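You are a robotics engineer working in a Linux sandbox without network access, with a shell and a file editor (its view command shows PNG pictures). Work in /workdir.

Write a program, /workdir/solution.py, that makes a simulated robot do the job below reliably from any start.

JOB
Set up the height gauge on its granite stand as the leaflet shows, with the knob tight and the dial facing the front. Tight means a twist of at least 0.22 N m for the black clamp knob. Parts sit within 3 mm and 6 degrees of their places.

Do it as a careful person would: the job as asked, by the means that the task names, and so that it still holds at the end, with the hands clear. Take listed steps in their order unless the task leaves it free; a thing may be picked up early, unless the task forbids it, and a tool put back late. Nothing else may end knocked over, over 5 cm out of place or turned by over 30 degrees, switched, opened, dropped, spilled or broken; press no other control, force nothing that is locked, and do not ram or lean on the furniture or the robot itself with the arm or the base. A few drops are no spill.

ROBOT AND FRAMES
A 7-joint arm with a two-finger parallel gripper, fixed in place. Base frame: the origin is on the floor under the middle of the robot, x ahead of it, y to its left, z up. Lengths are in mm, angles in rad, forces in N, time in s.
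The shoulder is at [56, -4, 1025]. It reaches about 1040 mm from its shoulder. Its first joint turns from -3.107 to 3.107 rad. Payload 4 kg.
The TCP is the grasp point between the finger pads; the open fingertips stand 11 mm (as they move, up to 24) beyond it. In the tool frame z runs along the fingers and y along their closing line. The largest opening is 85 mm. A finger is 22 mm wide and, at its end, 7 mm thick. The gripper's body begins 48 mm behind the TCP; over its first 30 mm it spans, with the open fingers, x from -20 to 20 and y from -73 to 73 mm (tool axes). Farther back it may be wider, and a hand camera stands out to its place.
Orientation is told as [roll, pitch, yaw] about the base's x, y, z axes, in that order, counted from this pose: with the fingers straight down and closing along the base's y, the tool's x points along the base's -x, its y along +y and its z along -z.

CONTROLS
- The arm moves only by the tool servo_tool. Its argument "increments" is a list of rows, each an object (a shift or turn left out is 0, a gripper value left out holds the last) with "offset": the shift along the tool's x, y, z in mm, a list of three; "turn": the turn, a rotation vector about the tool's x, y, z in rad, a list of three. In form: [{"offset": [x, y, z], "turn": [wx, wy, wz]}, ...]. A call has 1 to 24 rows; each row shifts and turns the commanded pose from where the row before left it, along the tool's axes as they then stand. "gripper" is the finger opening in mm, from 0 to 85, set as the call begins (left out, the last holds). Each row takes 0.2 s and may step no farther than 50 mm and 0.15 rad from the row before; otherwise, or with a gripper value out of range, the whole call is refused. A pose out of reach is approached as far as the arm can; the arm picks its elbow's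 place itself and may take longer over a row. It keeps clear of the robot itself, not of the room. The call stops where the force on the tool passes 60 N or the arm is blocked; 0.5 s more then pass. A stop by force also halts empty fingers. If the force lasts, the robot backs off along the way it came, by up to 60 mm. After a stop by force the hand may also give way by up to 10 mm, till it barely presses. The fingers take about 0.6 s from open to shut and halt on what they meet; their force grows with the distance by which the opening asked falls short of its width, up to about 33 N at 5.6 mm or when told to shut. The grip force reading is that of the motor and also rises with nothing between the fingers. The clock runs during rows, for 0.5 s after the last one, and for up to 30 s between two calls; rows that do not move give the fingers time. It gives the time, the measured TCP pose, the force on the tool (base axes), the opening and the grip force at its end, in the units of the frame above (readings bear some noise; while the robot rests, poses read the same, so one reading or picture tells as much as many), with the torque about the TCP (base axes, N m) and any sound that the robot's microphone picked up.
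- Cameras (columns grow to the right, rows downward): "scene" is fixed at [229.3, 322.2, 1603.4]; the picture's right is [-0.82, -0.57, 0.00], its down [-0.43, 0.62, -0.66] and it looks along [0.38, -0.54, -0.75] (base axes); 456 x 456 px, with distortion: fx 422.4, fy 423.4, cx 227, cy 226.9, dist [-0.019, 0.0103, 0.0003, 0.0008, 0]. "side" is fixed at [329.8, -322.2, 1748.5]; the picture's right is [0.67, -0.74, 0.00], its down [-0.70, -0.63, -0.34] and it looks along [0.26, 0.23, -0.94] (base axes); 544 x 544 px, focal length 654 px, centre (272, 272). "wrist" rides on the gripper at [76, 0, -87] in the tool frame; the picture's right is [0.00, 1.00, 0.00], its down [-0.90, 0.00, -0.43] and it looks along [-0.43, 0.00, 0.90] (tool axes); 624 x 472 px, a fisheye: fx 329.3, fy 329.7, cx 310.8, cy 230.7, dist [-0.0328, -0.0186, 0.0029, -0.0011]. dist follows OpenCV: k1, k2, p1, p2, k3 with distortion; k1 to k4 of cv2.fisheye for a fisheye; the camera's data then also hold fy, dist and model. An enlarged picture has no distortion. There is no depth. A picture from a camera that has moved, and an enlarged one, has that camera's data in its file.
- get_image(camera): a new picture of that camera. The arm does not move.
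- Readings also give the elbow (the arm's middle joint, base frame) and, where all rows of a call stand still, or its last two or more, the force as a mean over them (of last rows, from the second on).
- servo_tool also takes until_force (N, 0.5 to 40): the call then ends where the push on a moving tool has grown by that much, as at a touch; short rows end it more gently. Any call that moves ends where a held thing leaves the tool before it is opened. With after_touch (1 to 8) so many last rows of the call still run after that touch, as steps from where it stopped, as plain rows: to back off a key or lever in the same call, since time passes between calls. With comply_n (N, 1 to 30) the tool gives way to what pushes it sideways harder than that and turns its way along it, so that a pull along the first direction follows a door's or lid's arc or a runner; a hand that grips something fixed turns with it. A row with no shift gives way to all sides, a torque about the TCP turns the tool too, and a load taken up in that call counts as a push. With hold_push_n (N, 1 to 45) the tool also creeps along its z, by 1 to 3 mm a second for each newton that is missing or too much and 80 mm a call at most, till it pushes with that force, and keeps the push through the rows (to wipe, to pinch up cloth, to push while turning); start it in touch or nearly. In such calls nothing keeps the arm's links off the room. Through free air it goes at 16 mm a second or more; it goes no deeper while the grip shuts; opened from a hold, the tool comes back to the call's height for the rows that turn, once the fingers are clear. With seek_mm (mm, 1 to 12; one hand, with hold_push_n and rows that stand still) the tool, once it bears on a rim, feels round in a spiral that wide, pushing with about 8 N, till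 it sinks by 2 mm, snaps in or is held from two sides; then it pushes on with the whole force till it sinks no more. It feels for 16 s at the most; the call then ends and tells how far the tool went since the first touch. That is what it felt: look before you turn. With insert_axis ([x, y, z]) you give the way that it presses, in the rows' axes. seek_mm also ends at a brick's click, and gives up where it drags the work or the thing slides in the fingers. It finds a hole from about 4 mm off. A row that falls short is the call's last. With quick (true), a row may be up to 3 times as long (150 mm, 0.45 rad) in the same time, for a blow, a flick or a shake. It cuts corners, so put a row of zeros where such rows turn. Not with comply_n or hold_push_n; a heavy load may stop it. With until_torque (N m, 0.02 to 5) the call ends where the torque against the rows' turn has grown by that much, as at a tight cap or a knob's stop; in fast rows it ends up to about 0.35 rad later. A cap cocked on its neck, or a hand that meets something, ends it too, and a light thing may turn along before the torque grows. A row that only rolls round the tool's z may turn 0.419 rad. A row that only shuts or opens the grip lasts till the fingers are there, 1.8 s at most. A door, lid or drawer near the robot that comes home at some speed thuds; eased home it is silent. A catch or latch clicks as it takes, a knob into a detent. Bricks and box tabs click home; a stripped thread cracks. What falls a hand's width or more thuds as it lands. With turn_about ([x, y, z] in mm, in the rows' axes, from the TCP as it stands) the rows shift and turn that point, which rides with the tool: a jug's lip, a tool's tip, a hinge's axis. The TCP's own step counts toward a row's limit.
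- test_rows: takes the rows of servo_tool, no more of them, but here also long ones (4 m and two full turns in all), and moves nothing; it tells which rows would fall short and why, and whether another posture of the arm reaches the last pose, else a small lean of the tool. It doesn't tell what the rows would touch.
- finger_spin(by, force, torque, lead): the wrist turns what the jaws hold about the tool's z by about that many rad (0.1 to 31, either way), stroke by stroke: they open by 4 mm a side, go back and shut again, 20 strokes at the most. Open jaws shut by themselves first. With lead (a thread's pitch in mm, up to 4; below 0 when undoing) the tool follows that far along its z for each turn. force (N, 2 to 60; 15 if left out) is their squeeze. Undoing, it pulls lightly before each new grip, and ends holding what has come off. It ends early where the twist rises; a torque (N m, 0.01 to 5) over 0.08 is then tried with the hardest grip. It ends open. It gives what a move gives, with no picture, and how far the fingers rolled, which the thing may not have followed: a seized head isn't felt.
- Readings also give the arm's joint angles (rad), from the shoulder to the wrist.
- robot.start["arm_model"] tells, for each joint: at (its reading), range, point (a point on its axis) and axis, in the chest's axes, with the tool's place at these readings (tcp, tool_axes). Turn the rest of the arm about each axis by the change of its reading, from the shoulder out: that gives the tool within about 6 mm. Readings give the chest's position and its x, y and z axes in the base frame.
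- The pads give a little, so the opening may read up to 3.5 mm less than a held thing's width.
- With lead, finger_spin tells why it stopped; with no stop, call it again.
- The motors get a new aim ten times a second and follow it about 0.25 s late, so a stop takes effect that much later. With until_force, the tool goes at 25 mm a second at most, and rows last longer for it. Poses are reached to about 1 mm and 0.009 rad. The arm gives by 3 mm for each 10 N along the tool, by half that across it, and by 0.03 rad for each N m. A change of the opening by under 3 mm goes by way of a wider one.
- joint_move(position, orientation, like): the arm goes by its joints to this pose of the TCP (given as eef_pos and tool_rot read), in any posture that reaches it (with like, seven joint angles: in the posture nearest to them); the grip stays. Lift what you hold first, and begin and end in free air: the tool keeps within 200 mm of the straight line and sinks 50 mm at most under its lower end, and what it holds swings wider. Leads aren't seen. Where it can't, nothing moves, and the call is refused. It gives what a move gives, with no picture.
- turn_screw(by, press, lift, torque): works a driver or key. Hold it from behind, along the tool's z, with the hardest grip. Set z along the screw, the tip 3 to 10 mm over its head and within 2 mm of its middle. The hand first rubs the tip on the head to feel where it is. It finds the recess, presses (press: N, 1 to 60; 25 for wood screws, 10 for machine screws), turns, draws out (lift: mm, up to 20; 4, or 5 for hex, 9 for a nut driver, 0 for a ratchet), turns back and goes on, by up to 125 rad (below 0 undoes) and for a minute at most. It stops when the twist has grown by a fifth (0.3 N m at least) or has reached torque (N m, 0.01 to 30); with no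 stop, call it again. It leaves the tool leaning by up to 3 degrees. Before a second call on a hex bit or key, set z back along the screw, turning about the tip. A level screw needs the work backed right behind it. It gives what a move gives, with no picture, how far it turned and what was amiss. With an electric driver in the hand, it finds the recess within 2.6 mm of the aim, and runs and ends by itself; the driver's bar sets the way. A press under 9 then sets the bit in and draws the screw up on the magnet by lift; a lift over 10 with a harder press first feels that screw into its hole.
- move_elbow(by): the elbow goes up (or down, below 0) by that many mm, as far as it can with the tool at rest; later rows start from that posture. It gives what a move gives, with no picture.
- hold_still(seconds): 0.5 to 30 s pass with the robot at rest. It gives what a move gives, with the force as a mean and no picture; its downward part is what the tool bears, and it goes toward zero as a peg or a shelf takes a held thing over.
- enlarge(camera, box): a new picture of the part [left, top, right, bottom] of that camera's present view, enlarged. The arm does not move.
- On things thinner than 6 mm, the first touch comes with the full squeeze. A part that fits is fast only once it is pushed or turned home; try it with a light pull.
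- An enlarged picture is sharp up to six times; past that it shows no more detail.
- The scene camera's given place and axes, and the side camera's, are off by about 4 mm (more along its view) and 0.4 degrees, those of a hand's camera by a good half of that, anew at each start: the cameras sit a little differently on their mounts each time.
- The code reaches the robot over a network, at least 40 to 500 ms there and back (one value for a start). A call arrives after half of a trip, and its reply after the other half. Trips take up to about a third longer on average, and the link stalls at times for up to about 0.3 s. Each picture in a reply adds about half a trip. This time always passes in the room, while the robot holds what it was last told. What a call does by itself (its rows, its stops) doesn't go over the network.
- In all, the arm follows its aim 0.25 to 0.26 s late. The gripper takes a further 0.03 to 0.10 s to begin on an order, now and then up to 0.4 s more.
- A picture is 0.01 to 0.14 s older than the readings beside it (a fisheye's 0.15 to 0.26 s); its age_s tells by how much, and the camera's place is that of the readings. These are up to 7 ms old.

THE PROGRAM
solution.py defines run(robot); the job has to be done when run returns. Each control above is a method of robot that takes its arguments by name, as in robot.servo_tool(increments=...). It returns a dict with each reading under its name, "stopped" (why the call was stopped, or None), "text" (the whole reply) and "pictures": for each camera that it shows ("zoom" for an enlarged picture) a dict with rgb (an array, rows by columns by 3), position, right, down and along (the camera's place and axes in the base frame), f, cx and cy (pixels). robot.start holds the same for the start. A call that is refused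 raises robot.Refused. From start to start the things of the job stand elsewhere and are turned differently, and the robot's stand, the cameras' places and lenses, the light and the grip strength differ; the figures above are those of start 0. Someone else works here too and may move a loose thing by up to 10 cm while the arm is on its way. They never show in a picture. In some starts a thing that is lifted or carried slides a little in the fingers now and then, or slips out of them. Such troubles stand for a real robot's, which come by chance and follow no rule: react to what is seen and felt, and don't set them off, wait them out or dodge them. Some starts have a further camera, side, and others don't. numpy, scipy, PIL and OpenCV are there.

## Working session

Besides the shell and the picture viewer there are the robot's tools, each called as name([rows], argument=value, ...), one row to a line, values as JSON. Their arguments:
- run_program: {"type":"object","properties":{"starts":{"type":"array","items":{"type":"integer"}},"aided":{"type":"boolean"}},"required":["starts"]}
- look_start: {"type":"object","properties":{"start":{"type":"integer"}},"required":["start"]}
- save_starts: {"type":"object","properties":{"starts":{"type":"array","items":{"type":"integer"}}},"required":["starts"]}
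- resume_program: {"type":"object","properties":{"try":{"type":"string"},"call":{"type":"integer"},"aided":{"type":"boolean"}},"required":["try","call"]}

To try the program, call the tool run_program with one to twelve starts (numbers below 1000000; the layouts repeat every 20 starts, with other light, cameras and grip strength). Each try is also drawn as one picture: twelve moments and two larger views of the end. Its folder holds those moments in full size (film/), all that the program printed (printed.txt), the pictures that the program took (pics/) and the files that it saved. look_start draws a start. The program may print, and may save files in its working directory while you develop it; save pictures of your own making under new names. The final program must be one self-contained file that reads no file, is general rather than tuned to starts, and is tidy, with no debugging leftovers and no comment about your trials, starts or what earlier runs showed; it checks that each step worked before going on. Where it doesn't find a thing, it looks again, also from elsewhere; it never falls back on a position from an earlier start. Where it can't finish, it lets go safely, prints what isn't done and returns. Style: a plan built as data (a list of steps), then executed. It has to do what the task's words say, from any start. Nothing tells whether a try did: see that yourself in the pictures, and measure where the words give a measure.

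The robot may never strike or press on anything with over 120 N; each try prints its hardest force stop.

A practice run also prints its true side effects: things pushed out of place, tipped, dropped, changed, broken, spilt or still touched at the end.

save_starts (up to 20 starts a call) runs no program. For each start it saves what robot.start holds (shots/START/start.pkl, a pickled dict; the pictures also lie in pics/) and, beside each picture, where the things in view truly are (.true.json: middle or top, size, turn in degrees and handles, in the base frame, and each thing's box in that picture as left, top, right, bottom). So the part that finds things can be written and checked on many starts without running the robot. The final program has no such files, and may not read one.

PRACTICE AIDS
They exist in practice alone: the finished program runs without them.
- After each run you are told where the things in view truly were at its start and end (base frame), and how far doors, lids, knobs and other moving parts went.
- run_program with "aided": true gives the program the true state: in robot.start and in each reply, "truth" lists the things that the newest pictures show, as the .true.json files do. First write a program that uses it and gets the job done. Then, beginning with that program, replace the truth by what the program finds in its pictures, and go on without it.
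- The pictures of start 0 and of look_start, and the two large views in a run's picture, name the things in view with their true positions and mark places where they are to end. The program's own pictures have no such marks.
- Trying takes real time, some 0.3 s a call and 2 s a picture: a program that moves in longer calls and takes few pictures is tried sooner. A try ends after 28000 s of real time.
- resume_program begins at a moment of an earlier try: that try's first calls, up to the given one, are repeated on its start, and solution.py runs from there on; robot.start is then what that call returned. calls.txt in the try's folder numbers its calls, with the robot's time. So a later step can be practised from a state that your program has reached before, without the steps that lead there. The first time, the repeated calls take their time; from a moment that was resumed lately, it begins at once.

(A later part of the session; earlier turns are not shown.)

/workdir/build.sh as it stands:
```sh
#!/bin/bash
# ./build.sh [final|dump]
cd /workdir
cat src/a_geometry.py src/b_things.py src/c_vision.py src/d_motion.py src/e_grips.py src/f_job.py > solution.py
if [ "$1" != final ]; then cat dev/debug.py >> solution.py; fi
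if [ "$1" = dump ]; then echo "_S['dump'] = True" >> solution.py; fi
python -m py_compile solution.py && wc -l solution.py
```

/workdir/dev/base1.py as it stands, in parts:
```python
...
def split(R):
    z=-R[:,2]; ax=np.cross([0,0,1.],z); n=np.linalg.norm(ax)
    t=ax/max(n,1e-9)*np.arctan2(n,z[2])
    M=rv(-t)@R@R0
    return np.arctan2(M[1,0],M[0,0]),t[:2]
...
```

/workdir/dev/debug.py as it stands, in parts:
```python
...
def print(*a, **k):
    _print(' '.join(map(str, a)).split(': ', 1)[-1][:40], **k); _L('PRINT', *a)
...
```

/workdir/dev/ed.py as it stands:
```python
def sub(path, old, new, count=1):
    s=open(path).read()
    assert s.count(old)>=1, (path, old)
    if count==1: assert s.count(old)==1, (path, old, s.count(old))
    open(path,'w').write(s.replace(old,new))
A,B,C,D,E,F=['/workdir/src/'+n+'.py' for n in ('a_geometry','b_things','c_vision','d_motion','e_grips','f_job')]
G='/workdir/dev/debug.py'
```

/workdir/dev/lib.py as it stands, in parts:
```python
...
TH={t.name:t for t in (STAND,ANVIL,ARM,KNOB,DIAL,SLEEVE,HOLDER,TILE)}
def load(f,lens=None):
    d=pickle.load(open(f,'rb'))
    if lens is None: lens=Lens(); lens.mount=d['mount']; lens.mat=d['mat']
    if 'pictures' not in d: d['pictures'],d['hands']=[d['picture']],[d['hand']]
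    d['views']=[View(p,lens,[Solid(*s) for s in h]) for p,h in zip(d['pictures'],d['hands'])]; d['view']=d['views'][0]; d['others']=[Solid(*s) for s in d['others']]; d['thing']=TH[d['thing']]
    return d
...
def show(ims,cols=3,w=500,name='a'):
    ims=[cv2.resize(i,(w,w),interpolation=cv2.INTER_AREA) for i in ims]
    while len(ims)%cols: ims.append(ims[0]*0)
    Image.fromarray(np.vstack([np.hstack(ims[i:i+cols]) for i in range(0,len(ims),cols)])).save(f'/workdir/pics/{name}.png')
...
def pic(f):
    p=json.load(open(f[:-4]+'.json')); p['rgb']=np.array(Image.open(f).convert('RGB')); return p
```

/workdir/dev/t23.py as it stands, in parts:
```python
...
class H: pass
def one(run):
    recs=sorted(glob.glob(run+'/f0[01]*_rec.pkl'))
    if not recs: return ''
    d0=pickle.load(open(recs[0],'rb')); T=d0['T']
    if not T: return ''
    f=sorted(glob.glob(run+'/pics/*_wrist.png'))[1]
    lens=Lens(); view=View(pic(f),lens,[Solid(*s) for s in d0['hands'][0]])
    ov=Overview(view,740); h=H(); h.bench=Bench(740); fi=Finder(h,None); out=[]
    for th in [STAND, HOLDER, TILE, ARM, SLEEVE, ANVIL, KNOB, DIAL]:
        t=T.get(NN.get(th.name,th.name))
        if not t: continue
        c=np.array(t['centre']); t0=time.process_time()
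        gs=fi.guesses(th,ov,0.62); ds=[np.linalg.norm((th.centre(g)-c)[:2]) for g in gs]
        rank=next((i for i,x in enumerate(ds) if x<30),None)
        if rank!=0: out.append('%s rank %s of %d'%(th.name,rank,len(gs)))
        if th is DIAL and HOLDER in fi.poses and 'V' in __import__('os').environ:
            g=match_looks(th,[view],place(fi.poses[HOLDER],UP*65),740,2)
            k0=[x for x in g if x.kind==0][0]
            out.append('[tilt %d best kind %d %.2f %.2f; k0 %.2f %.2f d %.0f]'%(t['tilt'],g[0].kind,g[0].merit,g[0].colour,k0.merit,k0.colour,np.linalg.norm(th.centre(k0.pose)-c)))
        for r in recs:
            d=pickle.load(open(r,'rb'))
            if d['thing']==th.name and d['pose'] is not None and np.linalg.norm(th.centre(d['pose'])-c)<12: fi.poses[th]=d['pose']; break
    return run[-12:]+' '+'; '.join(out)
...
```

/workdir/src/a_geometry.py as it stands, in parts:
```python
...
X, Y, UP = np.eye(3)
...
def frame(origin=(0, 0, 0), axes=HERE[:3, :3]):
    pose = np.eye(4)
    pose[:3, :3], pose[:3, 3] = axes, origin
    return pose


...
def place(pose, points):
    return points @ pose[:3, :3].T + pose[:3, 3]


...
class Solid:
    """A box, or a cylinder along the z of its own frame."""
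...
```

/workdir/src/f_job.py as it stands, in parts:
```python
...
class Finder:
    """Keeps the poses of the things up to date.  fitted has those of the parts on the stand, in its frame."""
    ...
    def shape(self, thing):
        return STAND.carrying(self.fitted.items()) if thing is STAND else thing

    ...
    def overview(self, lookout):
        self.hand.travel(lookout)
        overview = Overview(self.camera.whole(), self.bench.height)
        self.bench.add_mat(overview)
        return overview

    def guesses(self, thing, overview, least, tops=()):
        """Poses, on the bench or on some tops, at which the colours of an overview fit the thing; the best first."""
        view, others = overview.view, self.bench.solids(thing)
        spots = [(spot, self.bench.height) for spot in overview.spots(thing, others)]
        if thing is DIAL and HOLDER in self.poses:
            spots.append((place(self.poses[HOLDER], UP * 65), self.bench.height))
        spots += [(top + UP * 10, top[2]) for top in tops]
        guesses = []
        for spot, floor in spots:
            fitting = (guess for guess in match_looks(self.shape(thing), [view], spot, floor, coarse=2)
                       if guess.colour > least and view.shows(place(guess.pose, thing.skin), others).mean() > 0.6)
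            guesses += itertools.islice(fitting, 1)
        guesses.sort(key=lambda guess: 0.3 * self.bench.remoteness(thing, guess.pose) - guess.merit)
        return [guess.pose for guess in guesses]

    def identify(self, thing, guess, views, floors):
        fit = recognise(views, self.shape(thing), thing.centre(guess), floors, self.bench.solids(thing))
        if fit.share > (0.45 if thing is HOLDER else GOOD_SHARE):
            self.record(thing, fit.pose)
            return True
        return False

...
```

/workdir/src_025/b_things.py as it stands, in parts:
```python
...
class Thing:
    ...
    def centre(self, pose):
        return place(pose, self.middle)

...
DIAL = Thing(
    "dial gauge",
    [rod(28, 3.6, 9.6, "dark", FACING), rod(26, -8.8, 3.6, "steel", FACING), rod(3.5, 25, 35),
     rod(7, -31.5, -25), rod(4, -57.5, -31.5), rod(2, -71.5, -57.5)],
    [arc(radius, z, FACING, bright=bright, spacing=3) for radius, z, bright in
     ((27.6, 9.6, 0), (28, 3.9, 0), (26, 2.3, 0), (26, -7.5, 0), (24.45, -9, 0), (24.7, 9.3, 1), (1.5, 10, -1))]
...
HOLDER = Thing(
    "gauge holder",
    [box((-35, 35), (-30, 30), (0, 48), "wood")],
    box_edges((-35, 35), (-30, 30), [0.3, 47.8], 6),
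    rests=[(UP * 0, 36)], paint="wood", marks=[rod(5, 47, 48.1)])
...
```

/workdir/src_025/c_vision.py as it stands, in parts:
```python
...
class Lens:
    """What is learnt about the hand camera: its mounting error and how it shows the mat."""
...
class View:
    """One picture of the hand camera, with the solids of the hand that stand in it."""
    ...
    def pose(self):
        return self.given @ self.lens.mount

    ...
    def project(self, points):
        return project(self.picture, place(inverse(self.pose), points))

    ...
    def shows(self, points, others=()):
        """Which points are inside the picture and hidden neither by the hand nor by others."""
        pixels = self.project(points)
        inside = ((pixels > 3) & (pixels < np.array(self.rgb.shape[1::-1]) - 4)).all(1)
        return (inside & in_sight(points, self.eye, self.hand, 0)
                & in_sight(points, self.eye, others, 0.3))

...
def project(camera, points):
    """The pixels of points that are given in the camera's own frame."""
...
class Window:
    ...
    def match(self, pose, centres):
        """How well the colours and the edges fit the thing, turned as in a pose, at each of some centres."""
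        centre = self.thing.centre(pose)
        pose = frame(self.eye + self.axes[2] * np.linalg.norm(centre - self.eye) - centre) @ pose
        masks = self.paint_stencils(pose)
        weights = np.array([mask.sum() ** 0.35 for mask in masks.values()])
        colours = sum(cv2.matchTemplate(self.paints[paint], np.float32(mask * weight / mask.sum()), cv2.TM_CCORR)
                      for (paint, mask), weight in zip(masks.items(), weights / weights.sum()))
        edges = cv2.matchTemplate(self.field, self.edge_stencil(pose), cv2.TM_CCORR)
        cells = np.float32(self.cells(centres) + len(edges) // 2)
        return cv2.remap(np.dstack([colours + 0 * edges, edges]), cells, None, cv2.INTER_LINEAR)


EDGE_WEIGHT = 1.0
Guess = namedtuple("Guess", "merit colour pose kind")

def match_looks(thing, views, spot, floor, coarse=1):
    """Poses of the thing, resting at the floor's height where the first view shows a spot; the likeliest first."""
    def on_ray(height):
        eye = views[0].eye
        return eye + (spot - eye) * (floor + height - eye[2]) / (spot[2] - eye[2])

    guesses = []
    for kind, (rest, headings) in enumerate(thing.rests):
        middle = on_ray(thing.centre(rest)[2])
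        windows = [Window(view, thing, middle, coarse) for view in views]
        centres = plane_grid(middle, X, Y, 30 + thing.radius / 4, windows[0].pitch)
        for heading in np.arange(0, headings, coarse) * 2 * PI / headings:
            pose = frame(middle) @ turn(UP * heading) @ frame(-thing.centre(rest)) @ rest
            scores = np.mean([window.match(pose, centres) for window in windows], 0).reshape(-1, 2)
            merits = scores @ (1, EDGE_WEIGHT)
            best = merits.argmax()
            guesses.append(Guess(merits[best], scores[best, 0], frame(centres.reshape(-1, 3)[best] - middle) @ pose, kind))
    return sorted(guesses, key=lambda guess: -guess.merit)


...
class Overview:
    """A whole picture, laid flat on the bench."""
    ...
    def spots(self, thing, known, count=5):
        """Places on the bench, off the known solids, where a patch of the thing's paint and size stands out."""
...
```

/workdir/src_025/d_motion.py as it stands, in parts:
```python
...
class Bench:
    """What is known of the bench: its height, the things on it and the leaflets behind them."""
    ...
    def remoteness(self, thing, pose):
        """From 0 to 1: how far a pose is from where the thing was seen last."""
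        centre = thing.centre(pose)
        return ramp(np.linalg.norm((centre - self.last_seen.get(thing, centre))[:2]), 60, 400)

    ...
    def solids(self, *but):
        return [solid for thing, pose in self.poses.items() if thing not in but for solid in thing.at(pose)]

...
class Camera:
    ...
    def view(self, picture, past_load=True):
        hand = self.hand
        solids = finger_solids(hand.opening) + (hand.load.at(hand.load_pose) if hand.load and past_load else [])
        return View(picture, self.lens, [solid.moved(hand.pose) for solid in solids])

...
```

```bash
cd /workdir && cat > /tmp/e2.py <<'EOF'
exec(open('/workdir/dev/ed.py').read())
sub(F, '''        spots = [(spot, self.bench.height) for spot in overview.spots(thing, others)]
        if thing is DIAL and HOLDER in self.poses:
            spots.append((place(self.poses[HOLDER], UP * 65), self.bench.height))
        spots += [(top + UP * 10, top[2]) for top in tops]
        guesses = []
        for spot, floor in spots:
            fitting = (guess for guess in match_looks(self.shape(thing), [view], spot, floor, coarse=2)
                       if guess.colour > least and view.shows(place(guess.pose, thing.skin), others).mean() > 0.6)
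            guesses += itertools.islice(fitting, 1)
        guesses.sort(key=lambda guess: 0.3 * self.bench.remoteness(thing, guess.pose) - guess.merit)
        return [guess.pose for guess in guesses]
''', '''        spots = [(spot, self.bench.height, 0) for spot in overview.spots(thing, others)]
        spots += [(top + UP * 10, top[2], 0) for top in tops]
        if thing is DIAL and HOLDER in self.poses:
            spots.append((place(self.poses[HOLDER], UP * 65), self.bench.height, 0.15))
        rated = []
        for spot, floor, bonus in spots:
            for guess in match_looks(self.shape(thing), [view], spot, floor, coarse=2):
                if guess.colour > least and view.shows(place(guess.pose, thing.skin), others).mean() > 0.6:
                    rated.append((guess.merit + bonus - 0.3 * self.bench.remoteness(thing, guess.pose), guess.pose))
                    break
        return [pose for _, pose in sorted(rated, key=lambda entry: -entry[0])]
''')
sub('/workdir/dev/t23.py', "        if not t: continue\n        c=np.array(t['centre'])", "        if not t:\n            for r in recs:\n                d=pickle.load(open(r,'rb'))\n                if d['thing']==th.name and d['pose'] is not None: fi.poses[th]=d['pose']; break\n            continue\n        c=np.array(t['centre'])")
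EOF
python /tmp/e2.py; timeout 550 python dev/t23.py runs/025_start* runs/020_start* runs/021_start* runs/019_start* | grep rank
echo; for f in runs/01[6-9]_start*/log.txt runs/02[01345]_start*/log.txt; do if grep -aq "FAULTS" $f; then continue; fi; n=$(grep -an "slipped out" $f | grep PRINT | cut -d: -f1); for k in $n; do echo "$f"; sed -n "$((k-8)),$((k))p" $f | grep -a " \. \|PRINT" | tail -3 | tr -s ' ' | cut -c1-130;  sed -n "$k,\$p" $f | grep -a "recognise" | head -1 | tr -s ' '| cut -c1-170; done; done
```

```text
025_start100 dial gauge rank None of 2
025_start103 dial gauge rank 1 of 3
025_start104 dial gauge rank None of 3
/020_start60 dial gauge rank 1 of 2
/021_start79 blue arm rank 1 of 5
/021_start80 dial gauge rank None of 3
/019_start73 dial gauge rank None of 3

runs/017_start40/log.txt
152 273.0 . servo_ ('increments', 3) p [532.3, -232.6, 776.1] F [0.8, -0.4, -0.1] T [0.02, -0.05, 0.02] w 33.1 
155 277.8 . servo_ ('increments', 12) p [533.8, -233.9, 945.4] F [0.0, 0.5, 0.9] T [-0.01, -0.05, 0.01] w 0.0 STOP
155 277.8 PRINT screw the knob tight: the black knob slipped out of the fingers
160 284.5 recognise black knob 0.68 [ 514.37 -242.28 756.74] yaw 18.5 tilt 90.4 | true [515.0, -242.0, 757.0] -70.0 90
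runs/018_start40/log.txt
 49 93.3 . servo_ ('increments', 2) ('until_force', 15) p [478.6, -69.0, 782.1] F [0.3, 0.4, -1.9] T [0.0, -0.02, -0.02] w 42.0 
 52 100.2 . servo_ ('increments', 19) p [479.0, -68.6, 993.8] F [-0.8, 1.0, 0.1] T [-0.01, 0.01, 0.0] w 0.0 
 52 100.2 PRINT put the anvil into the socket: the round anvil slipped out of the fingers
 64 120.9 recognise round anvil 2 share 0.92 merit 5.41 [ 483.57 -112.76 752.02] yaw -4.4 tilt 0.6 | true [484.0, -113.0, 752.0] 75.0 0 cpu 1.6
runs/018_start40/log.txt
775 1670.5 . servo_ ('increments', 3) ('gripper', 0.0) p [617.7, -109.9, 879.6] F [3.7, -0.2, -0.8] T [0.05, -0.06, 0.01] w 32.1 
776 1675.9 . servo_ ('increments', 24) ('until_force', 15) p [616.5, -108.5, 986.3] F [0.2, 0.0, -0.8] T [-0.02, 0.0, 0.0] w 0.0 S
776 1675.9 PRINT put the sleeve over the column: the brass sleeve slipped out of the fingers
877 1899.2 recognise brass sleeve 2 share 0.94 merit 3.99 [ 616.06 -109.81 831.67] yaw 6.9 tilt 1.1 | true [616.0, -110.0, 832.0] 20.0 0 cpu 0.7
runs/018_start52/log.txt
661 1566.7 . servo_ ('increments', 2) ('until_force', 15) p [635.9, -173.7, 771.8] F [0.9, -0.2, -1.7] T [-0.01, 0.0, 0.01] w 55.9
664 1572.7 . servo_ ('increments', 11) p [636.3, -174.2, 876.5] F [0.0, 0.4, -0.6] T [0.06, -0.01, 0.0] w 0.0 STOP
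664 1572.7 PRINT put the dial gauge into the arm, facing the front: the dial gauge slipped out of the fingers
672 1585.2 recognise gauge holder 1 share 0.97 merit 3.98 [ 594.89 -290.26 759.84] yaw -80.6 tilt 0.9 | true [595.0, -289.0, 764.0] -80.0 0 cpu 0.3
runs/018_start52/log.txt
686 1633.1 . servo_ ('increments', 3) ('gripper', 0.0) p [629.8, -228.4, 762.5] F [-0.2, -0.7, -0.5] T [-0.01, -0.02, 0.02] w 55.9
687 1636.7 . servo_ ('increments', 14) ('until_force', 15) p [629.6, -227.9, 810.8] F [-0.3, 1.6, -0.4] T [-0.02, -0.01, 0.02] w 0
687 1636.7 PRINT put the dial gauge into the arm, facing the front: the dial gauge slipped out of the fingers
695 1649.6 recognise gauge holder 1 share 0.93 merit 3.44 [ 594.36 -292.02 760.6 ] yaw -80.9 tilt 0.1 | true [594.0, -292.0, 764.0] -81.0 0 cpu 0.3
runs/018_start52/log.txt
952 2283.6 . servo_ ('increments', 6) p [579.5, 126.4, 808.0] F [-0.3, -0.2, -1.8] T [0.0, 0.01, -0.01] w 55.7 
953 2286.9 . servo_ ('increments', 19) p [571.2, 83.6, 880.6] F [0.0, 1.3, 0.4] T [-0.08, -0.01, 0.05] w 0.0 STOP
953 2286.9 PRINT put the dial gauge into the arm, facing the front: the dial gauge slipped out of the fingers
964 2303.0 recognise gauge holder 1 share 0.99 merit 4.38 [ 594.09 -292.39 761.93] yaw 99.3 tilt 1.1 | true [594.0, -292.0, 764.0] -81.0 0 cpu 0.4
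runs/019_start74/log.txt
154 352.3 . servo_ ('increments', 11) p [703.3, 177.1, 954.9] F [-0.2, 0.1, -4.9] T [0.04, 0.02, 0.01] w 30.7 
155 355.6 . servo_ ('increments', 19) p [729.4, 57.4, 1025.9] F [-0.4, -1.3, -0.2] T [0.12, 0.02, 0.06] w 0.2 STOP
155 355.6 PRINT put the sleeve over the column: the brass sleeve slipped out of the fingers
170 392.4 recognise brass sleeve 2 share 0.12 merit 0.25 [ 793.9 -358.8 734.08] yaw 148.0 tilt 118.1 | true [506.0, -67.0, 756.0] -94.0 90 cpu 2.4
runs/020_start61/log.txt
 47 89.8 . servo_ ('increments', 2) ('until_force', 15) p [513.9, 234.2, 783.1] F [-0.1, -0.9, -0.5] T [0.01, -0.03, -0.03] w 41.9
 50 94.4 . servo_ ('increments', 13) p [514.3, 234.4, 859.7] F [0.6, 0.2, 2.6] T [-0.02, 0.03, -0.01] w 0.0 STOP
 50 94.4 PRINT put the anvil into the socket: the round anvil slipped out of the fingers
 64 118.8 recognise round anvil 2 share 0.89 merit 5.70 [514.07 225.39 751.49] yaw 6.2 tilt 0.3 | true [514.0, 225.0, 752.0] 20.0 0 cpu 2.4
runs/020_start61/log.txt
112 204.1 . servo_ ('increments', 2) ('until_force', 15) p [617.4, 162.6, 849.0] F [0.2, -0.2, -4.0] T [-0.01, 0.0, -0.01] w 31.6 
115 208.7 . servo_ ('increments', 13) p [617.3, 163.5, 934.5] F [0.2, -0.4, 2.2] T [-0.01, 0.0, -0.02] w 0.0 STOP
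115 208.7 PRINT put the sleeve over the column: the brass sleeve slipped out of the fingers
129 236.5 recognise brass sleeve 2 share 0.93 merit 5.83 [617.61 162.65 793.84] yaw -6.7 tilt 0.0 | true [618.0, 163.0, 794.0] -149.0 0 cpu 0.8
runs/020_start63/log.txt
156 272.4 . servo_ ('increments', 2) ('until_force', 15) p [382.3, -392.2, 776.2] F [-0.2, 0.5, -0.3] T [0.01, 0.03, -0.01] w 32.9
159 277.5 . servo_ ('increments', 13) p [381.7, -392.0, 906.2] F [-0.4, 0.6, 0.4] T [0.0, 0.01, 0.01] w 0.3 STOP
159 277.5 PRINT screw the knob on tight: the black knob slipped out of the fingers
173 301.1 recognise black knob 2 share 0.89 merit 4.74 [ 373.16 -405.68 751.47] yaw -6.5 tilt 1.3 | true [373.0, -406.0, 751.0] -39.0 0 cpu 1.4
runs/020_start67/log.txt
 65 121.1 . servo_ ('increments', 9) p [582.3, 266.7, 852.4] F [1.3, -0.8, -1.8] T [0.01, 0.05, 0.0] w 41.7 
 66 125.5 . servo_ ('increments', 21) p [532.5, 128.9, 850.8] F [-0.3, -0.1, -0.4] T [0.02, 0.01, 0.02] w 0.1 STOP
 66 125.5 PRINT put the anvil into the socket: the round anvil slipped out of the fingers
 80 151.0 recognise round anvil 2 share 0.89 merit 5.84 [544.22 163.51 752.25] yaw -4.4 tilt 0.4 | true [544.0, 163.0, 752.0] 14.0 0 cpu 2.3
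runs/020_start76/log.txt
 49 94.6 . servo_ ('increments', 2) ('until_force', 15) p [421.1, 291.3, 782.5] F [0.0, -0.1, -2.2] T [-0.03, 0.0, 0.0] w 42.1 
 52 99.0 . servo_ ('increments', 6) p [420.7, 291.6, 818.2] F [-0.8, 0.2, -0.5] T [-0.04, -0.01, 0.01] w 0.0 STOP
 52 99.0 PRINT put the anvil into the socket: the round anvil slipped out of the fingers
 66 124.1 recognise round anvil 2 share 0.90 merit 5.82 [427.54 285.64 751.87] yaw 7.2 tilt 0.1 | true [427.0, 286.0, 752.0] 49.0 0 cpu 2.2
runs/020_start76/log.txt
 80 149.8 . servo_ ('increments', 6) p [428.0, 285.6, 819.1] F [0.6, 0.6, -2.4] T [0.01, 0.0, -0.04] w 41.5 
 81 152.7 . servo_ ('increments', 15) p [486.3, 194.6, 828.4] F [0.6, -1.4, 0.7] T [0.04, 0.03, -0.01] w 0.0 STOP
 81 152.7 PRINT put the anvil into the socket: the round anvil slipped out of the fingers
 95 177.8 recognise round anvil 2 share 0.80 merit 3.63 [433.36 270.34 760.76] yaw 130.9 tilt 89.6 | true [433.0, 271.0, 761.0] 42.0 90 cpu 1.8
runs/020_start76/log.txt
150 286.3 . servo_ ('increments', 2) ('until_force', 15) p [554.1, 329.6, 849.6] F [0.0, -0.3, -4.3] T [-0.02, 0.02, -0.02] w 30.8
153 291.6 . servo_ ('increments', 9) p [553.1, 330.1, 918.9] F [0.0, 0.2, -1.1] T [0.02, 0.02, 0.0] w 0.0 STOP
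153 291.6 PRINT put the sleeve over the column: the brass sleeve slipped out of the fingers
167 319.9 recognise brass sleeve 2 share 0.96 merit 5.73 [553.78 330.5 794.05] yaw -7.3 tilt 0.1 | true [553.0, 331.0, 794.0] -138.0 0 cpu 0.9
runs/021_start68/log.txt
 87 157.9 . servo_ ('increments', 2) ('until_force', 15) p [634.7, 190.2, 848.9] F [0.4, 0.4, -3.9] T [-0.02, 0.02, 0.02] w 32.2 
 90 162.4 . servo_ ('increments', 13) p [634.4, 190.0, 944.5] F [0.6, 0.3, 1.5] T [0.04, 0.0, 0.0] w 0.0 STOP
 90 162.4 PRINT put the sleeve over the column: the brass sleeve slipped out of the fingers
104 187.5 recognise brass sleeve 2 share 0.15 merit 0.32 [882.69 340.13 764.21] yaw 157.8 tilt 119.4 | true [633.0, 191.0, 794.0] -36.0 0 cpu 2.8
runs/021_start68/log.txt
133 258.4 . servo_ ('increments', 2) ('until_force', 15) p [632.8, 191.7, 849.5] F [0.2, -0.6, -3.4] T [0.0, -0.04, -0.03] w 32.1 
136 263.9 . servo_ ('increments', 13) p [633.4, 191.7, 987.3] F [-0.6, -0.9, 0.3] T [0.02, 0.02, 0.01] w 0.0 STOP
136 263.9 PRINT put the sleeve over the column: the brass sleeve slipped out of the fingers
149 289.3 recognise brass sleeve 2 share 0.91 merit 5.16 [709.62 181.44 755.18] yaw -10.3 tilt 89.8 | true [709.0, 181.0, 756.0] -96.0 90 cpu 0.6
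runs/021_start77/log.txt
 50 94.3 . servo_ ('increments', 6) p [474.0, 43.9, 818.1] F [0.2, 0.3, -1.8] T [0.01, 0.02, 0.03] w 41.5 
 51 96.9 . servo_ ('increments', 13) p [560.0, 19.9, 840.8] F [0.3, 0.2, -0.3] T [-0.01, -0.04, -0.01] w 0.2 STOP
 51 96.9 PRINT put the anvil into the socket: the round anvil slipped out of the fingers
 68 130.2 recognise round anvil 2 share 0.86 merit 3.16 [491.24 97.26 751.62] yaw 175.7 tilt 178.1 | true [493.0, 97.0, 752.0] 42.0 180 cpu 4.3
runs/021_start77/log.txt
 76 166.3 . servo_ ('increments', 3) ('gripper', 0.0) p [489.1, 89.2, 765.7] F [0.2, -0.3, 0.2] T [0.05, -0.01, 0.02] w 41.4 
 77 168.2 . servo_ ('increments', 6) ('until_force', 15) p [489.3, 88.6, 790.3] F [-0.1, -0.4, 0.4] T [-0.02, -0.02, -0.01] w 0.2 
 77 168.2 PRINT put the anvil into the socket: the round anvil slipped out of the fingers
 92 198.9 recognise round anvil 2 share 0.78 merit 3.70 [488.69 96.17 751.61] yaw -175.0 tilt 178.2 | true [490.0, 96.0, 752.0] 51.0 180 cpu 4.3
runs/021_start84/log.txt
 47 100.6 . servo_ ('increments', 2) ('until_force', 15) p [696.3, 154.2, 781.6] F [-0.2, -0.5, -1.9] T [0.0, -0.03, -0.01] w 42.1
 50 106.3 . servo_ ('increments', 11) p [696.2, 154.9, 878.4] F [0.3, -1.2, 0.2] T [-0.01, -0.01, 0.0] w 0.1 STOP
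 50 106.3 PRINT put the anvil into the socket: the round anvil slipped out of the fingers
 64 137.8 recognise round anvil 2 share 0.75 merit 3.63 [727.09 92.42 751.23] yaw -177.7 tilt 178.8 | true [727.0, 92.0, 752.0] 0.0 180 cpu 6.1
runs/021_start84/log.txt
181 464.6 . servo_ ('increments', 2) ('until_force', 15) p [508.2, -381.4, 772.7] F [0.8, 0.2, -1.8] T [-0.06, 0.02, -0.01] w 42.1
184 470.0 . servo_ ('increments', 6) p [507.8, -381.7, 808.5] F [0.0, 0.7, -0.4] T [-0.05, 0.02, 0.01] w 0.0 STOP
184 470.0 PRINT put the anvil into the socket: the round anvil slipped out of the fingers
198 500.3 recognise round anvil 2 share 0.81 merit 3.48 [ 524.69 -378.26 751.76] yaw 175.2 tilt 178.2 | true [525.0, -379.0, 752.0] 107.0 180 cpu 1.8
runs/021_start84/log.txt
234 601.4 . servo_ ('increments', 2) ('until_force', 15) p [506.0, -379.0, 774.1] F [-0.3, -0.5, -2.0] T [-0.04, -0.02, -0.01] w 4
237 606.6 . servo_ ('increments', 5) p [506.0, -379.8, 803.6] F [0.4, -0.7, 0.5] T [0.01, 0.05, 0.03] w 0.1 STOP
237 606.6 PRINT put the anvil into the socket: the round anvil slipped out of the fingers
251 636.9 recognise round anvil 2 share 0.81 merit 3.99 [ 513.08 -375.26 751.49] yaw 180.0 tilt 178.2 | true [514.0, -376.0, 752.0] 88.0 180 cpu 2.0
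runs/021_start84/log.txt
420 1081.4 . servo_ ('increments', 2) ('until_force', 15) p [505.6, -380.6, 774.1] F [0.5, -0.7, -1.8] T [0.01, 0.03, 0.02] w 41.9
423 1086.7 . servo_ ('increments', 6) p [506.3, -379.1, 803.3] F [0.5, -1.0, -0.5] T [0.01, 0.02, 0.0] w 0.0 STOP
423 1086.7 PRINT put the anvil into the socket: the round anvil slipped out of the fingers
437 1116.9 recognise round anvil 2 share 0.82 merit 3.35 [ 508.49 -375.28 751.36] yaw 172.5 tilt 178.0 | true [509.0, -376.0, 752.0] 37.0 180 cpu 1.9
runs/021_start92/log.txt
131 237.1 . servo_ ('increments', 2) ('until_force', 15) p [627.6, -409.1, 775.7] F [-1.1, 0.8, -1.9] T [-0.03, 0.02, -0.05] w 34.
134 241.8 . servo_ ('increments', 13) p [626.7, -407.6, 856.0] F [-0.4, 1.1, 0.9] T [-0.01, 0.05, -0.01] w 0.2 STOP
134 241.8 PRINT put the arm onto the column: the blue arm slipped out of the fingers
148 272.2 recognise blue arm 2 share 1.00 merit 5.94 [ 640.74 -397.05 751.59] yaw -42.2 tilt 0.7 | true [640.0, -397.0, 752.0] -42.0 0 cpu 1.6
runs/021_start92/log.txt
157 292.2 . servo_ ('increments', 2) ('until_force', 15) p [626.1, -410.0, 773.7] F [-0.9, -0.1, -1.7] T [-0.03, -0.02, -0.02] w 3
160 297.5 . servo_ ('increments', 13) p [622.9, -408.6, 900.9] F [0.0, -0.1, 1.1] T [0.02, 0.0, -0.01] w 0.0 STOP
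160 297.5 PRINT put the arm onto the column: the blue arm slipped out of the fingers
174 327.7 recognise blue arm 2 share 1.00 merit 5.79 [ 622.73 -409.76 751.51] yaw -44.3 tilt 0.6 | true [622.0, -410.0, 752.0] -44.0 0 cpu 1.5
runs/021_start92/log.txt
223 419.5 . servo_ ('increments', 1) p [548.8, -82.3, 997.7] F [0.0, 0.8, -0.2] T [-0.02, 0.02, 0.0] w 22.1 
224 420.2 . servo_ ('increments', 9) ('until_force', 6) p [548.9, -82.4, 997.8] F [-0.4, 0.2, -0.1] T [0.01, 0.04, -0.03] w 0.0 ST
224 420.2 PRINT screw the knob on tight: the black knob slipped out of the fingers
239 442.8 recognise black knob 2 share 0.30 merit 0.81 [277.06 -72.62 750.05] yaw -77.5 tilt 82.5 | true [556.0, -43.0, 920.0] -49.0 2 cpu 4.8
runs/023_start77/log.txt
 86 152.0 . servo_ ('increments', 2) ('until_force', 15) p [608.1, 175.2, 850.0] F [0.2, -0.2, -3.7] T [0.02, -0.01, 0.02] w 31.5 
 89 156.5 . servo_ ('increments', 13) p [607.0, 175.0, 919.2] F [-0.6, -1.0, 0.9] T [0.01, 0.01, 0.01] w 0.0 j [0.2, -0.2, 0.1, 1.
 89 156.5 PRINT put the sleeve over the column: the brass sleeve slipped out of the fingers
103 182.4 recognise brass sleeve 2 share 0.86 merit 5.22 [605.79 177.45 793.19] yaw -0.0 tilt 0.1 | true [606.0, 177.0, 794.0] 158.0 0 cpu 0.7
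runs/023_start77/log.txt
150 263.5 . servo_ ('increments', 2) ('until_force', 15) p [466.3, -216.0, 775.0] F [0.4, -0.2, -1.6] T [0.01, -0.02, -0.01] w 33.
153 268.4 . servo_ ('increments', 9) p [468.3, -215.4, 844.9] F [0.3, -1.0, 0.0] T [0.01, -0.01, -0.02] w 0.0 j [-0.2, 0.4, -0.3, 
153 268.4 PRINT put the arm onto the column: the blue arm slipped out of the fingers
166 294.3 recognise blue arm 2 share 1.00 merit 5.80 [ 463.39 -206.12 751.92] yaw 164.6 tilt 0.3 | true [465.0, -206.0, 752.0] 165.0 0 cpu 1.7
runs/025_start105/log.txt
 84 163.8 . servo_ ('increments', 2) ('until_force', 15) p [476.0, -99.7, 847.7] F [-0.5, 0.3, -3.6] T [-0.03, -0.02, 0.01] w 31.4
 87 169.4 . servo_ ('increments', 13) p [476.8, -99.9, 988.6] F [0.5, 0.9, 0.0] T [0.04, 0.0, 0.01] w 0.1 j [-0.1, 0.2, -0.1, 1.2]
 87 169.4 PRINT put the sleeve over the column: the brass sleeve slipped out of the fingers
100 195.4 recognise brass sleeve 2 share 0.26 merit 0.65 [ 447.49 -405.35 751.53] yaw 118.1 tilt 92.0 | true [305.0, 140.0, 16.0] -83.0 90 cpu 3.3
runs/025_start111/log.txt
146 483.6 . servo_ ('increments', 13) p [459.3, -159.2, 987.7] F [-0.3, 0.8, -3.4] T [-0.05, 0.01, 0.0] w 32.2 j [0.1, 0.6, -0.2, 
147 485.6 . servo_ ('increments', 18) p [499.8, -142.9, 1005.0] F [0.7, 1.0, -0.1] T [-0.09, 0.0, 0.02] w 0.0 j [0.1, 0.6, -0.3, 1
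147 485.6 PRINT put the sleeve over the column: the brass sleeve slipped out of the fingers
159 506.1 recognise brass sleeve 2 share 0.95 merit 5.09 [525. -88.47 755.56] yaw 53.8 tilt 89.8 | true [525.0, -89.0, 756.0] 139.0 90 cpu 1.1
```

```bash
cd /workdir && cat > /tmp/t.py <<'EOF'
exec(open('/workdir/dev/t23.py').read().split('def one')[0])
ims=[]
for run in sys.argv[1:]:
    recs=sorted(glob.glob(run+'/f0[01]*_rec.pkl')); d0=pickle.load(open(recs[0],'rb')); T=d0['T']
    f=sorted(glob.glob(run+'/pics/*_wrist.png'))[1]
    lens=Lens(); view=View(pic(f),lens,[Solid(*s) for s in d0['hands'][0]])
    ov=Overview(view,740); h=H(); h.bench=Bench(740); fi=Finder(h,None)
    for r in recs[:7]:
        d=pickle.load(open(r,'rb'))
        if d['thing']!='dial gauge' and d['pose'] is not None: fi.poses[TH[d['thing']]]=d['pose']
    c=np.array(T['dial gauge']['centre']); print(run,c,[t.name for t in fi.poses])
    others=fi.bench.solids(DIAL)
    g=match_looks(DIAL,[view],place(fi.poses[HOLDER],UP*65),740,2)
    for x in g[:4]+[x for x in g if x.kind==0][:2]: print('  ',x.kind,'%.2f %.2f'%(x.merit,x.colour),DIAL.centre(x.pose)-c,'%.2f'%view.shows(place(x.pose,DIAL.skin),others).mean())
    print('  ',[DIAL.centre(p).round() for p in fi.guesses(DIAL,ov,.62)])
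    px=view.project(c).astype(int); im=view.picture['rgb']; im=np.pad(im,((60,60),(60,60),(0,0))); ims.append(im[px[1]:px[1]+120,px[0]:px[0]+120])
show(ims,4,300)
EOF
python /tmp/t.py runs/025_start100 runs/025_start104 runs/021_start80 runs/019_start73
```

```text
runs/025_start100 [ 717. -245.  801.] ['granite stand', 'gauge holder', 'anvil holder', 'blue arm', 'brass sleeve', 'round anvil', 'black knob']
   4 1.05 0.72 [ 23.3  -35.02 -39.83] 0.89
   0 1.03 0.74 [ 8.56 -2.8   0.25] 0.97
   5 0.99 0.71 [ 34.2  -30.05 -47.75] 0.91
   1 0.97 0.63 [ 33.03 -55.99 -51.8 ] 0.92
   0 1.03 0.74 [ 8.56 -2.8   0.25] 0.97
   0 0.92 0.72 [ 5.22 -2.8   0.25] 0.95
   [array([ 740., -280.,  761.]), array([ 754., -277.,  753.])]
runs/025_start104 [ 705. -314.  801.] ['granite stand', 'gauge holder', 'anvil holder', 'blue arm', 'brass sleeve', 'round anvil', 'black knob']
   4 1.04 0.74 [ 34.16 -57.25 -39.83] 0.50
   1 0.98 0.63 [ 68.05 -66.72 -51.8 ] 0.58
   1 0.95 0.65 [ 64.71 -43.36 -51.8 ] 0.61
   3 0.95 0.61 [ 57.52 -33.89 -39.83] 0.68
   0 0.92 0.61 [3.39 4.49 0.25] 0.93
   0 0.84 0.58 [3.39 1.15 0.25] 0.93
   [array([ 770., -357.,  749.]), array([827., -58., 749.]), array([ 818., -103.,  761.])]
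runs/021_start80 [ 717. -245.  801.] ['granite stand', 'gauge holder', 'anvil holder', 'blue arm', 'brass sleeve', 'round anvil', 'black knob']
   4 1.00 0.69 [ 18.74 -28.41 -39.83] 0.89
   1 0.99 0.64 [ 28.4  -49.22 -51.8 ] 0.92
   1 0.98 0.65 [ 28.4  -52.55 -51.8 ] 0.97
   5 0.97 0.70 [ 29.6  -23.34 -47.75] 0.91
   0 0.96 0.70 [4.24 3.23 0.25] 0.97
   0 0.88 0.66 [4.24 3.23 0.25] 0.97
   [array([ 736., -273.,  761.]), array([ 751., -270.,  753.]), array([ 374., -133.,  753.])]
runs/019_start73 [ 744. -244.  801.] ['granite stand', 'gauge holder', 'anvil holder', 'blue arm', 'brass sleeve', 'round anvil', 'black knob']
   4 1.10 0.66 [ 52.45 -22.69 -39.83] 0.64
   3 1.10 0.68 [ 49.11 -22.69 -39.83] 0.53
   1 1.07 0.62 [ 57.38 -26.72 -51.8 ] 0.43
   4 1.04 0.67 [ 29.09 -49.39 -39.83] 0.56
   0 0.96 0.64 [-1.97  1.97  0.25] 0.93
   0 0.95 0.64 [1.37 1.97 0.25] 0.93
   [array([ 796., -267.,  761.]), array([ 834., -160.,  761.]), array([ 844., -113.,  761.])]
```

View /workdir/pics/a.png

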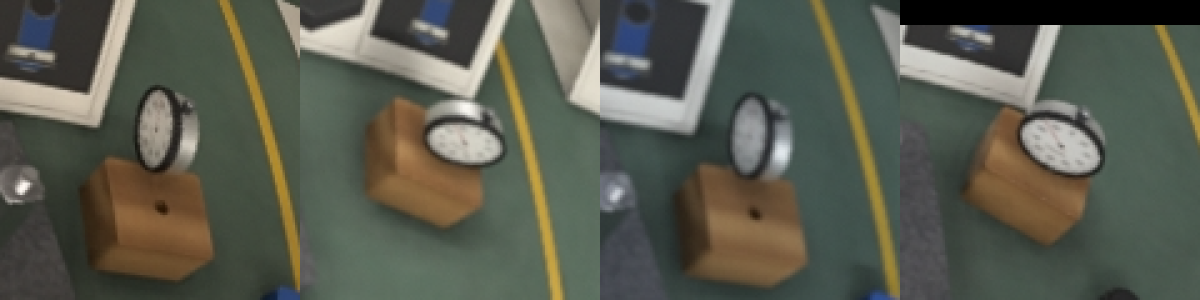

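```bash
cd /workdir && cat > /tmp/e3.py <<'EOF'
exec(open('/workdir/dev/ed.py').read())
s=open(F).read()
a=s.index('    def guesses(self, thing, overview'); b=s.index('    def identify(')
s=s[:a]+'''    def guesses(self, thing, overview, least, tops=()):
        """Poses, on the bench or on some tops, at which the looks of an overview fit the thing; the best first."""
        def bonus(guess):
            return 0.2 * any(np.linalg.norm(guess.pose[:3, 3] - spot) < 50 and guess.kind == 0 for spot in usual)

        def doubt(guess):
            return 0.3 * self.bench.remoteness(thing, guess.pose) - guess.merit - bonus(guess)

        def is_likely(guess):
            return guess.colour + bonus(guess) > least and view.shows(place(guess.pose, thing.skin), others).mean() > 0.6

        view, others, guesses = overview.view, self.bench.solids(thing), []
        usual = [place(self.poses[HOLDER], UP * 70)] if thing is DIAL and HOLDER in self.poses else []
        spots = [(spot, self.bench.height) for spot in overview.spots(thing, others) + usual]
        for spot, floor in spots + [(top + UP * 10, top[2]) for top in tops]:
            matches = sorted(match_looks(self.shape(thing), [view], spot, floor, coarse=2), key=doubt)
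            guesses += itertools.islice(filter(is_likely, matches), 1)
        return [guess.pose for guess in sorted(guesses, key=doubt)]

'''+s[b:]
open(F,'w').write(s)
sub(C, '''        return cv2.remap(np.dstack([colours + 0 * edges, edges]), cells, None, cv2.INTER_LINEAR)


EDGE_WEIGHT = 1.0
''', '''        return cv2.remap(np.dstack([colours, colours + edges]), cells, None, cv2.INTER_LINEAR)


''')
sub(C, '''            scores = np.mean([window.match(pose, centres) for window in windows], 0).reshape(-1, 2)
            merits = scores @ (1, EDGE_WEIGHT)
            best = merits.argmax()
            guesses.append(Guess(merits[best], scores[best, 0], frame(centres.reshape(-1, 3)[best] - middle) @ pose, kind))
''', '''            colours, merits = np.mean([window.match(pose, centres) for window in windows], 0).reshape(-1, 2).T
            best = merits.argmax()
            guesses.append(Guess(merits[best], colours[best], frame(centres.reshape(-1, 3)[best] - middle) @ pose, kind))
''')
sub(C, '''        """How well the colours and the edges fit the thing, turned as in a pose, at each of some centres."""''', '''        """How well the colours, and the colours and edges, fit the thing, turned as in a pose, at some centres."""''')
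EOF
python /tmp/e3.py; timeout 550 python dev/t23.py runs/025_start* runs/020_start* runs/021_start* runs/019_start* runs/022_start* | grep rank
```

```text
025_start103 dial gauge rank 1 of 3
/021_start79 blue arm rank 1 of 5
/022_start83 dial gauge rank 1 of 3
/022_start92 blue arm rank 1 of 2
```

```bash
cd /workdir && ./build.sh dump && echo "_S.update(random=2, cap=900)" >> solution.py && rm -rf src_026 && cp -r src src_026
```

```text
2021 solution.py
```

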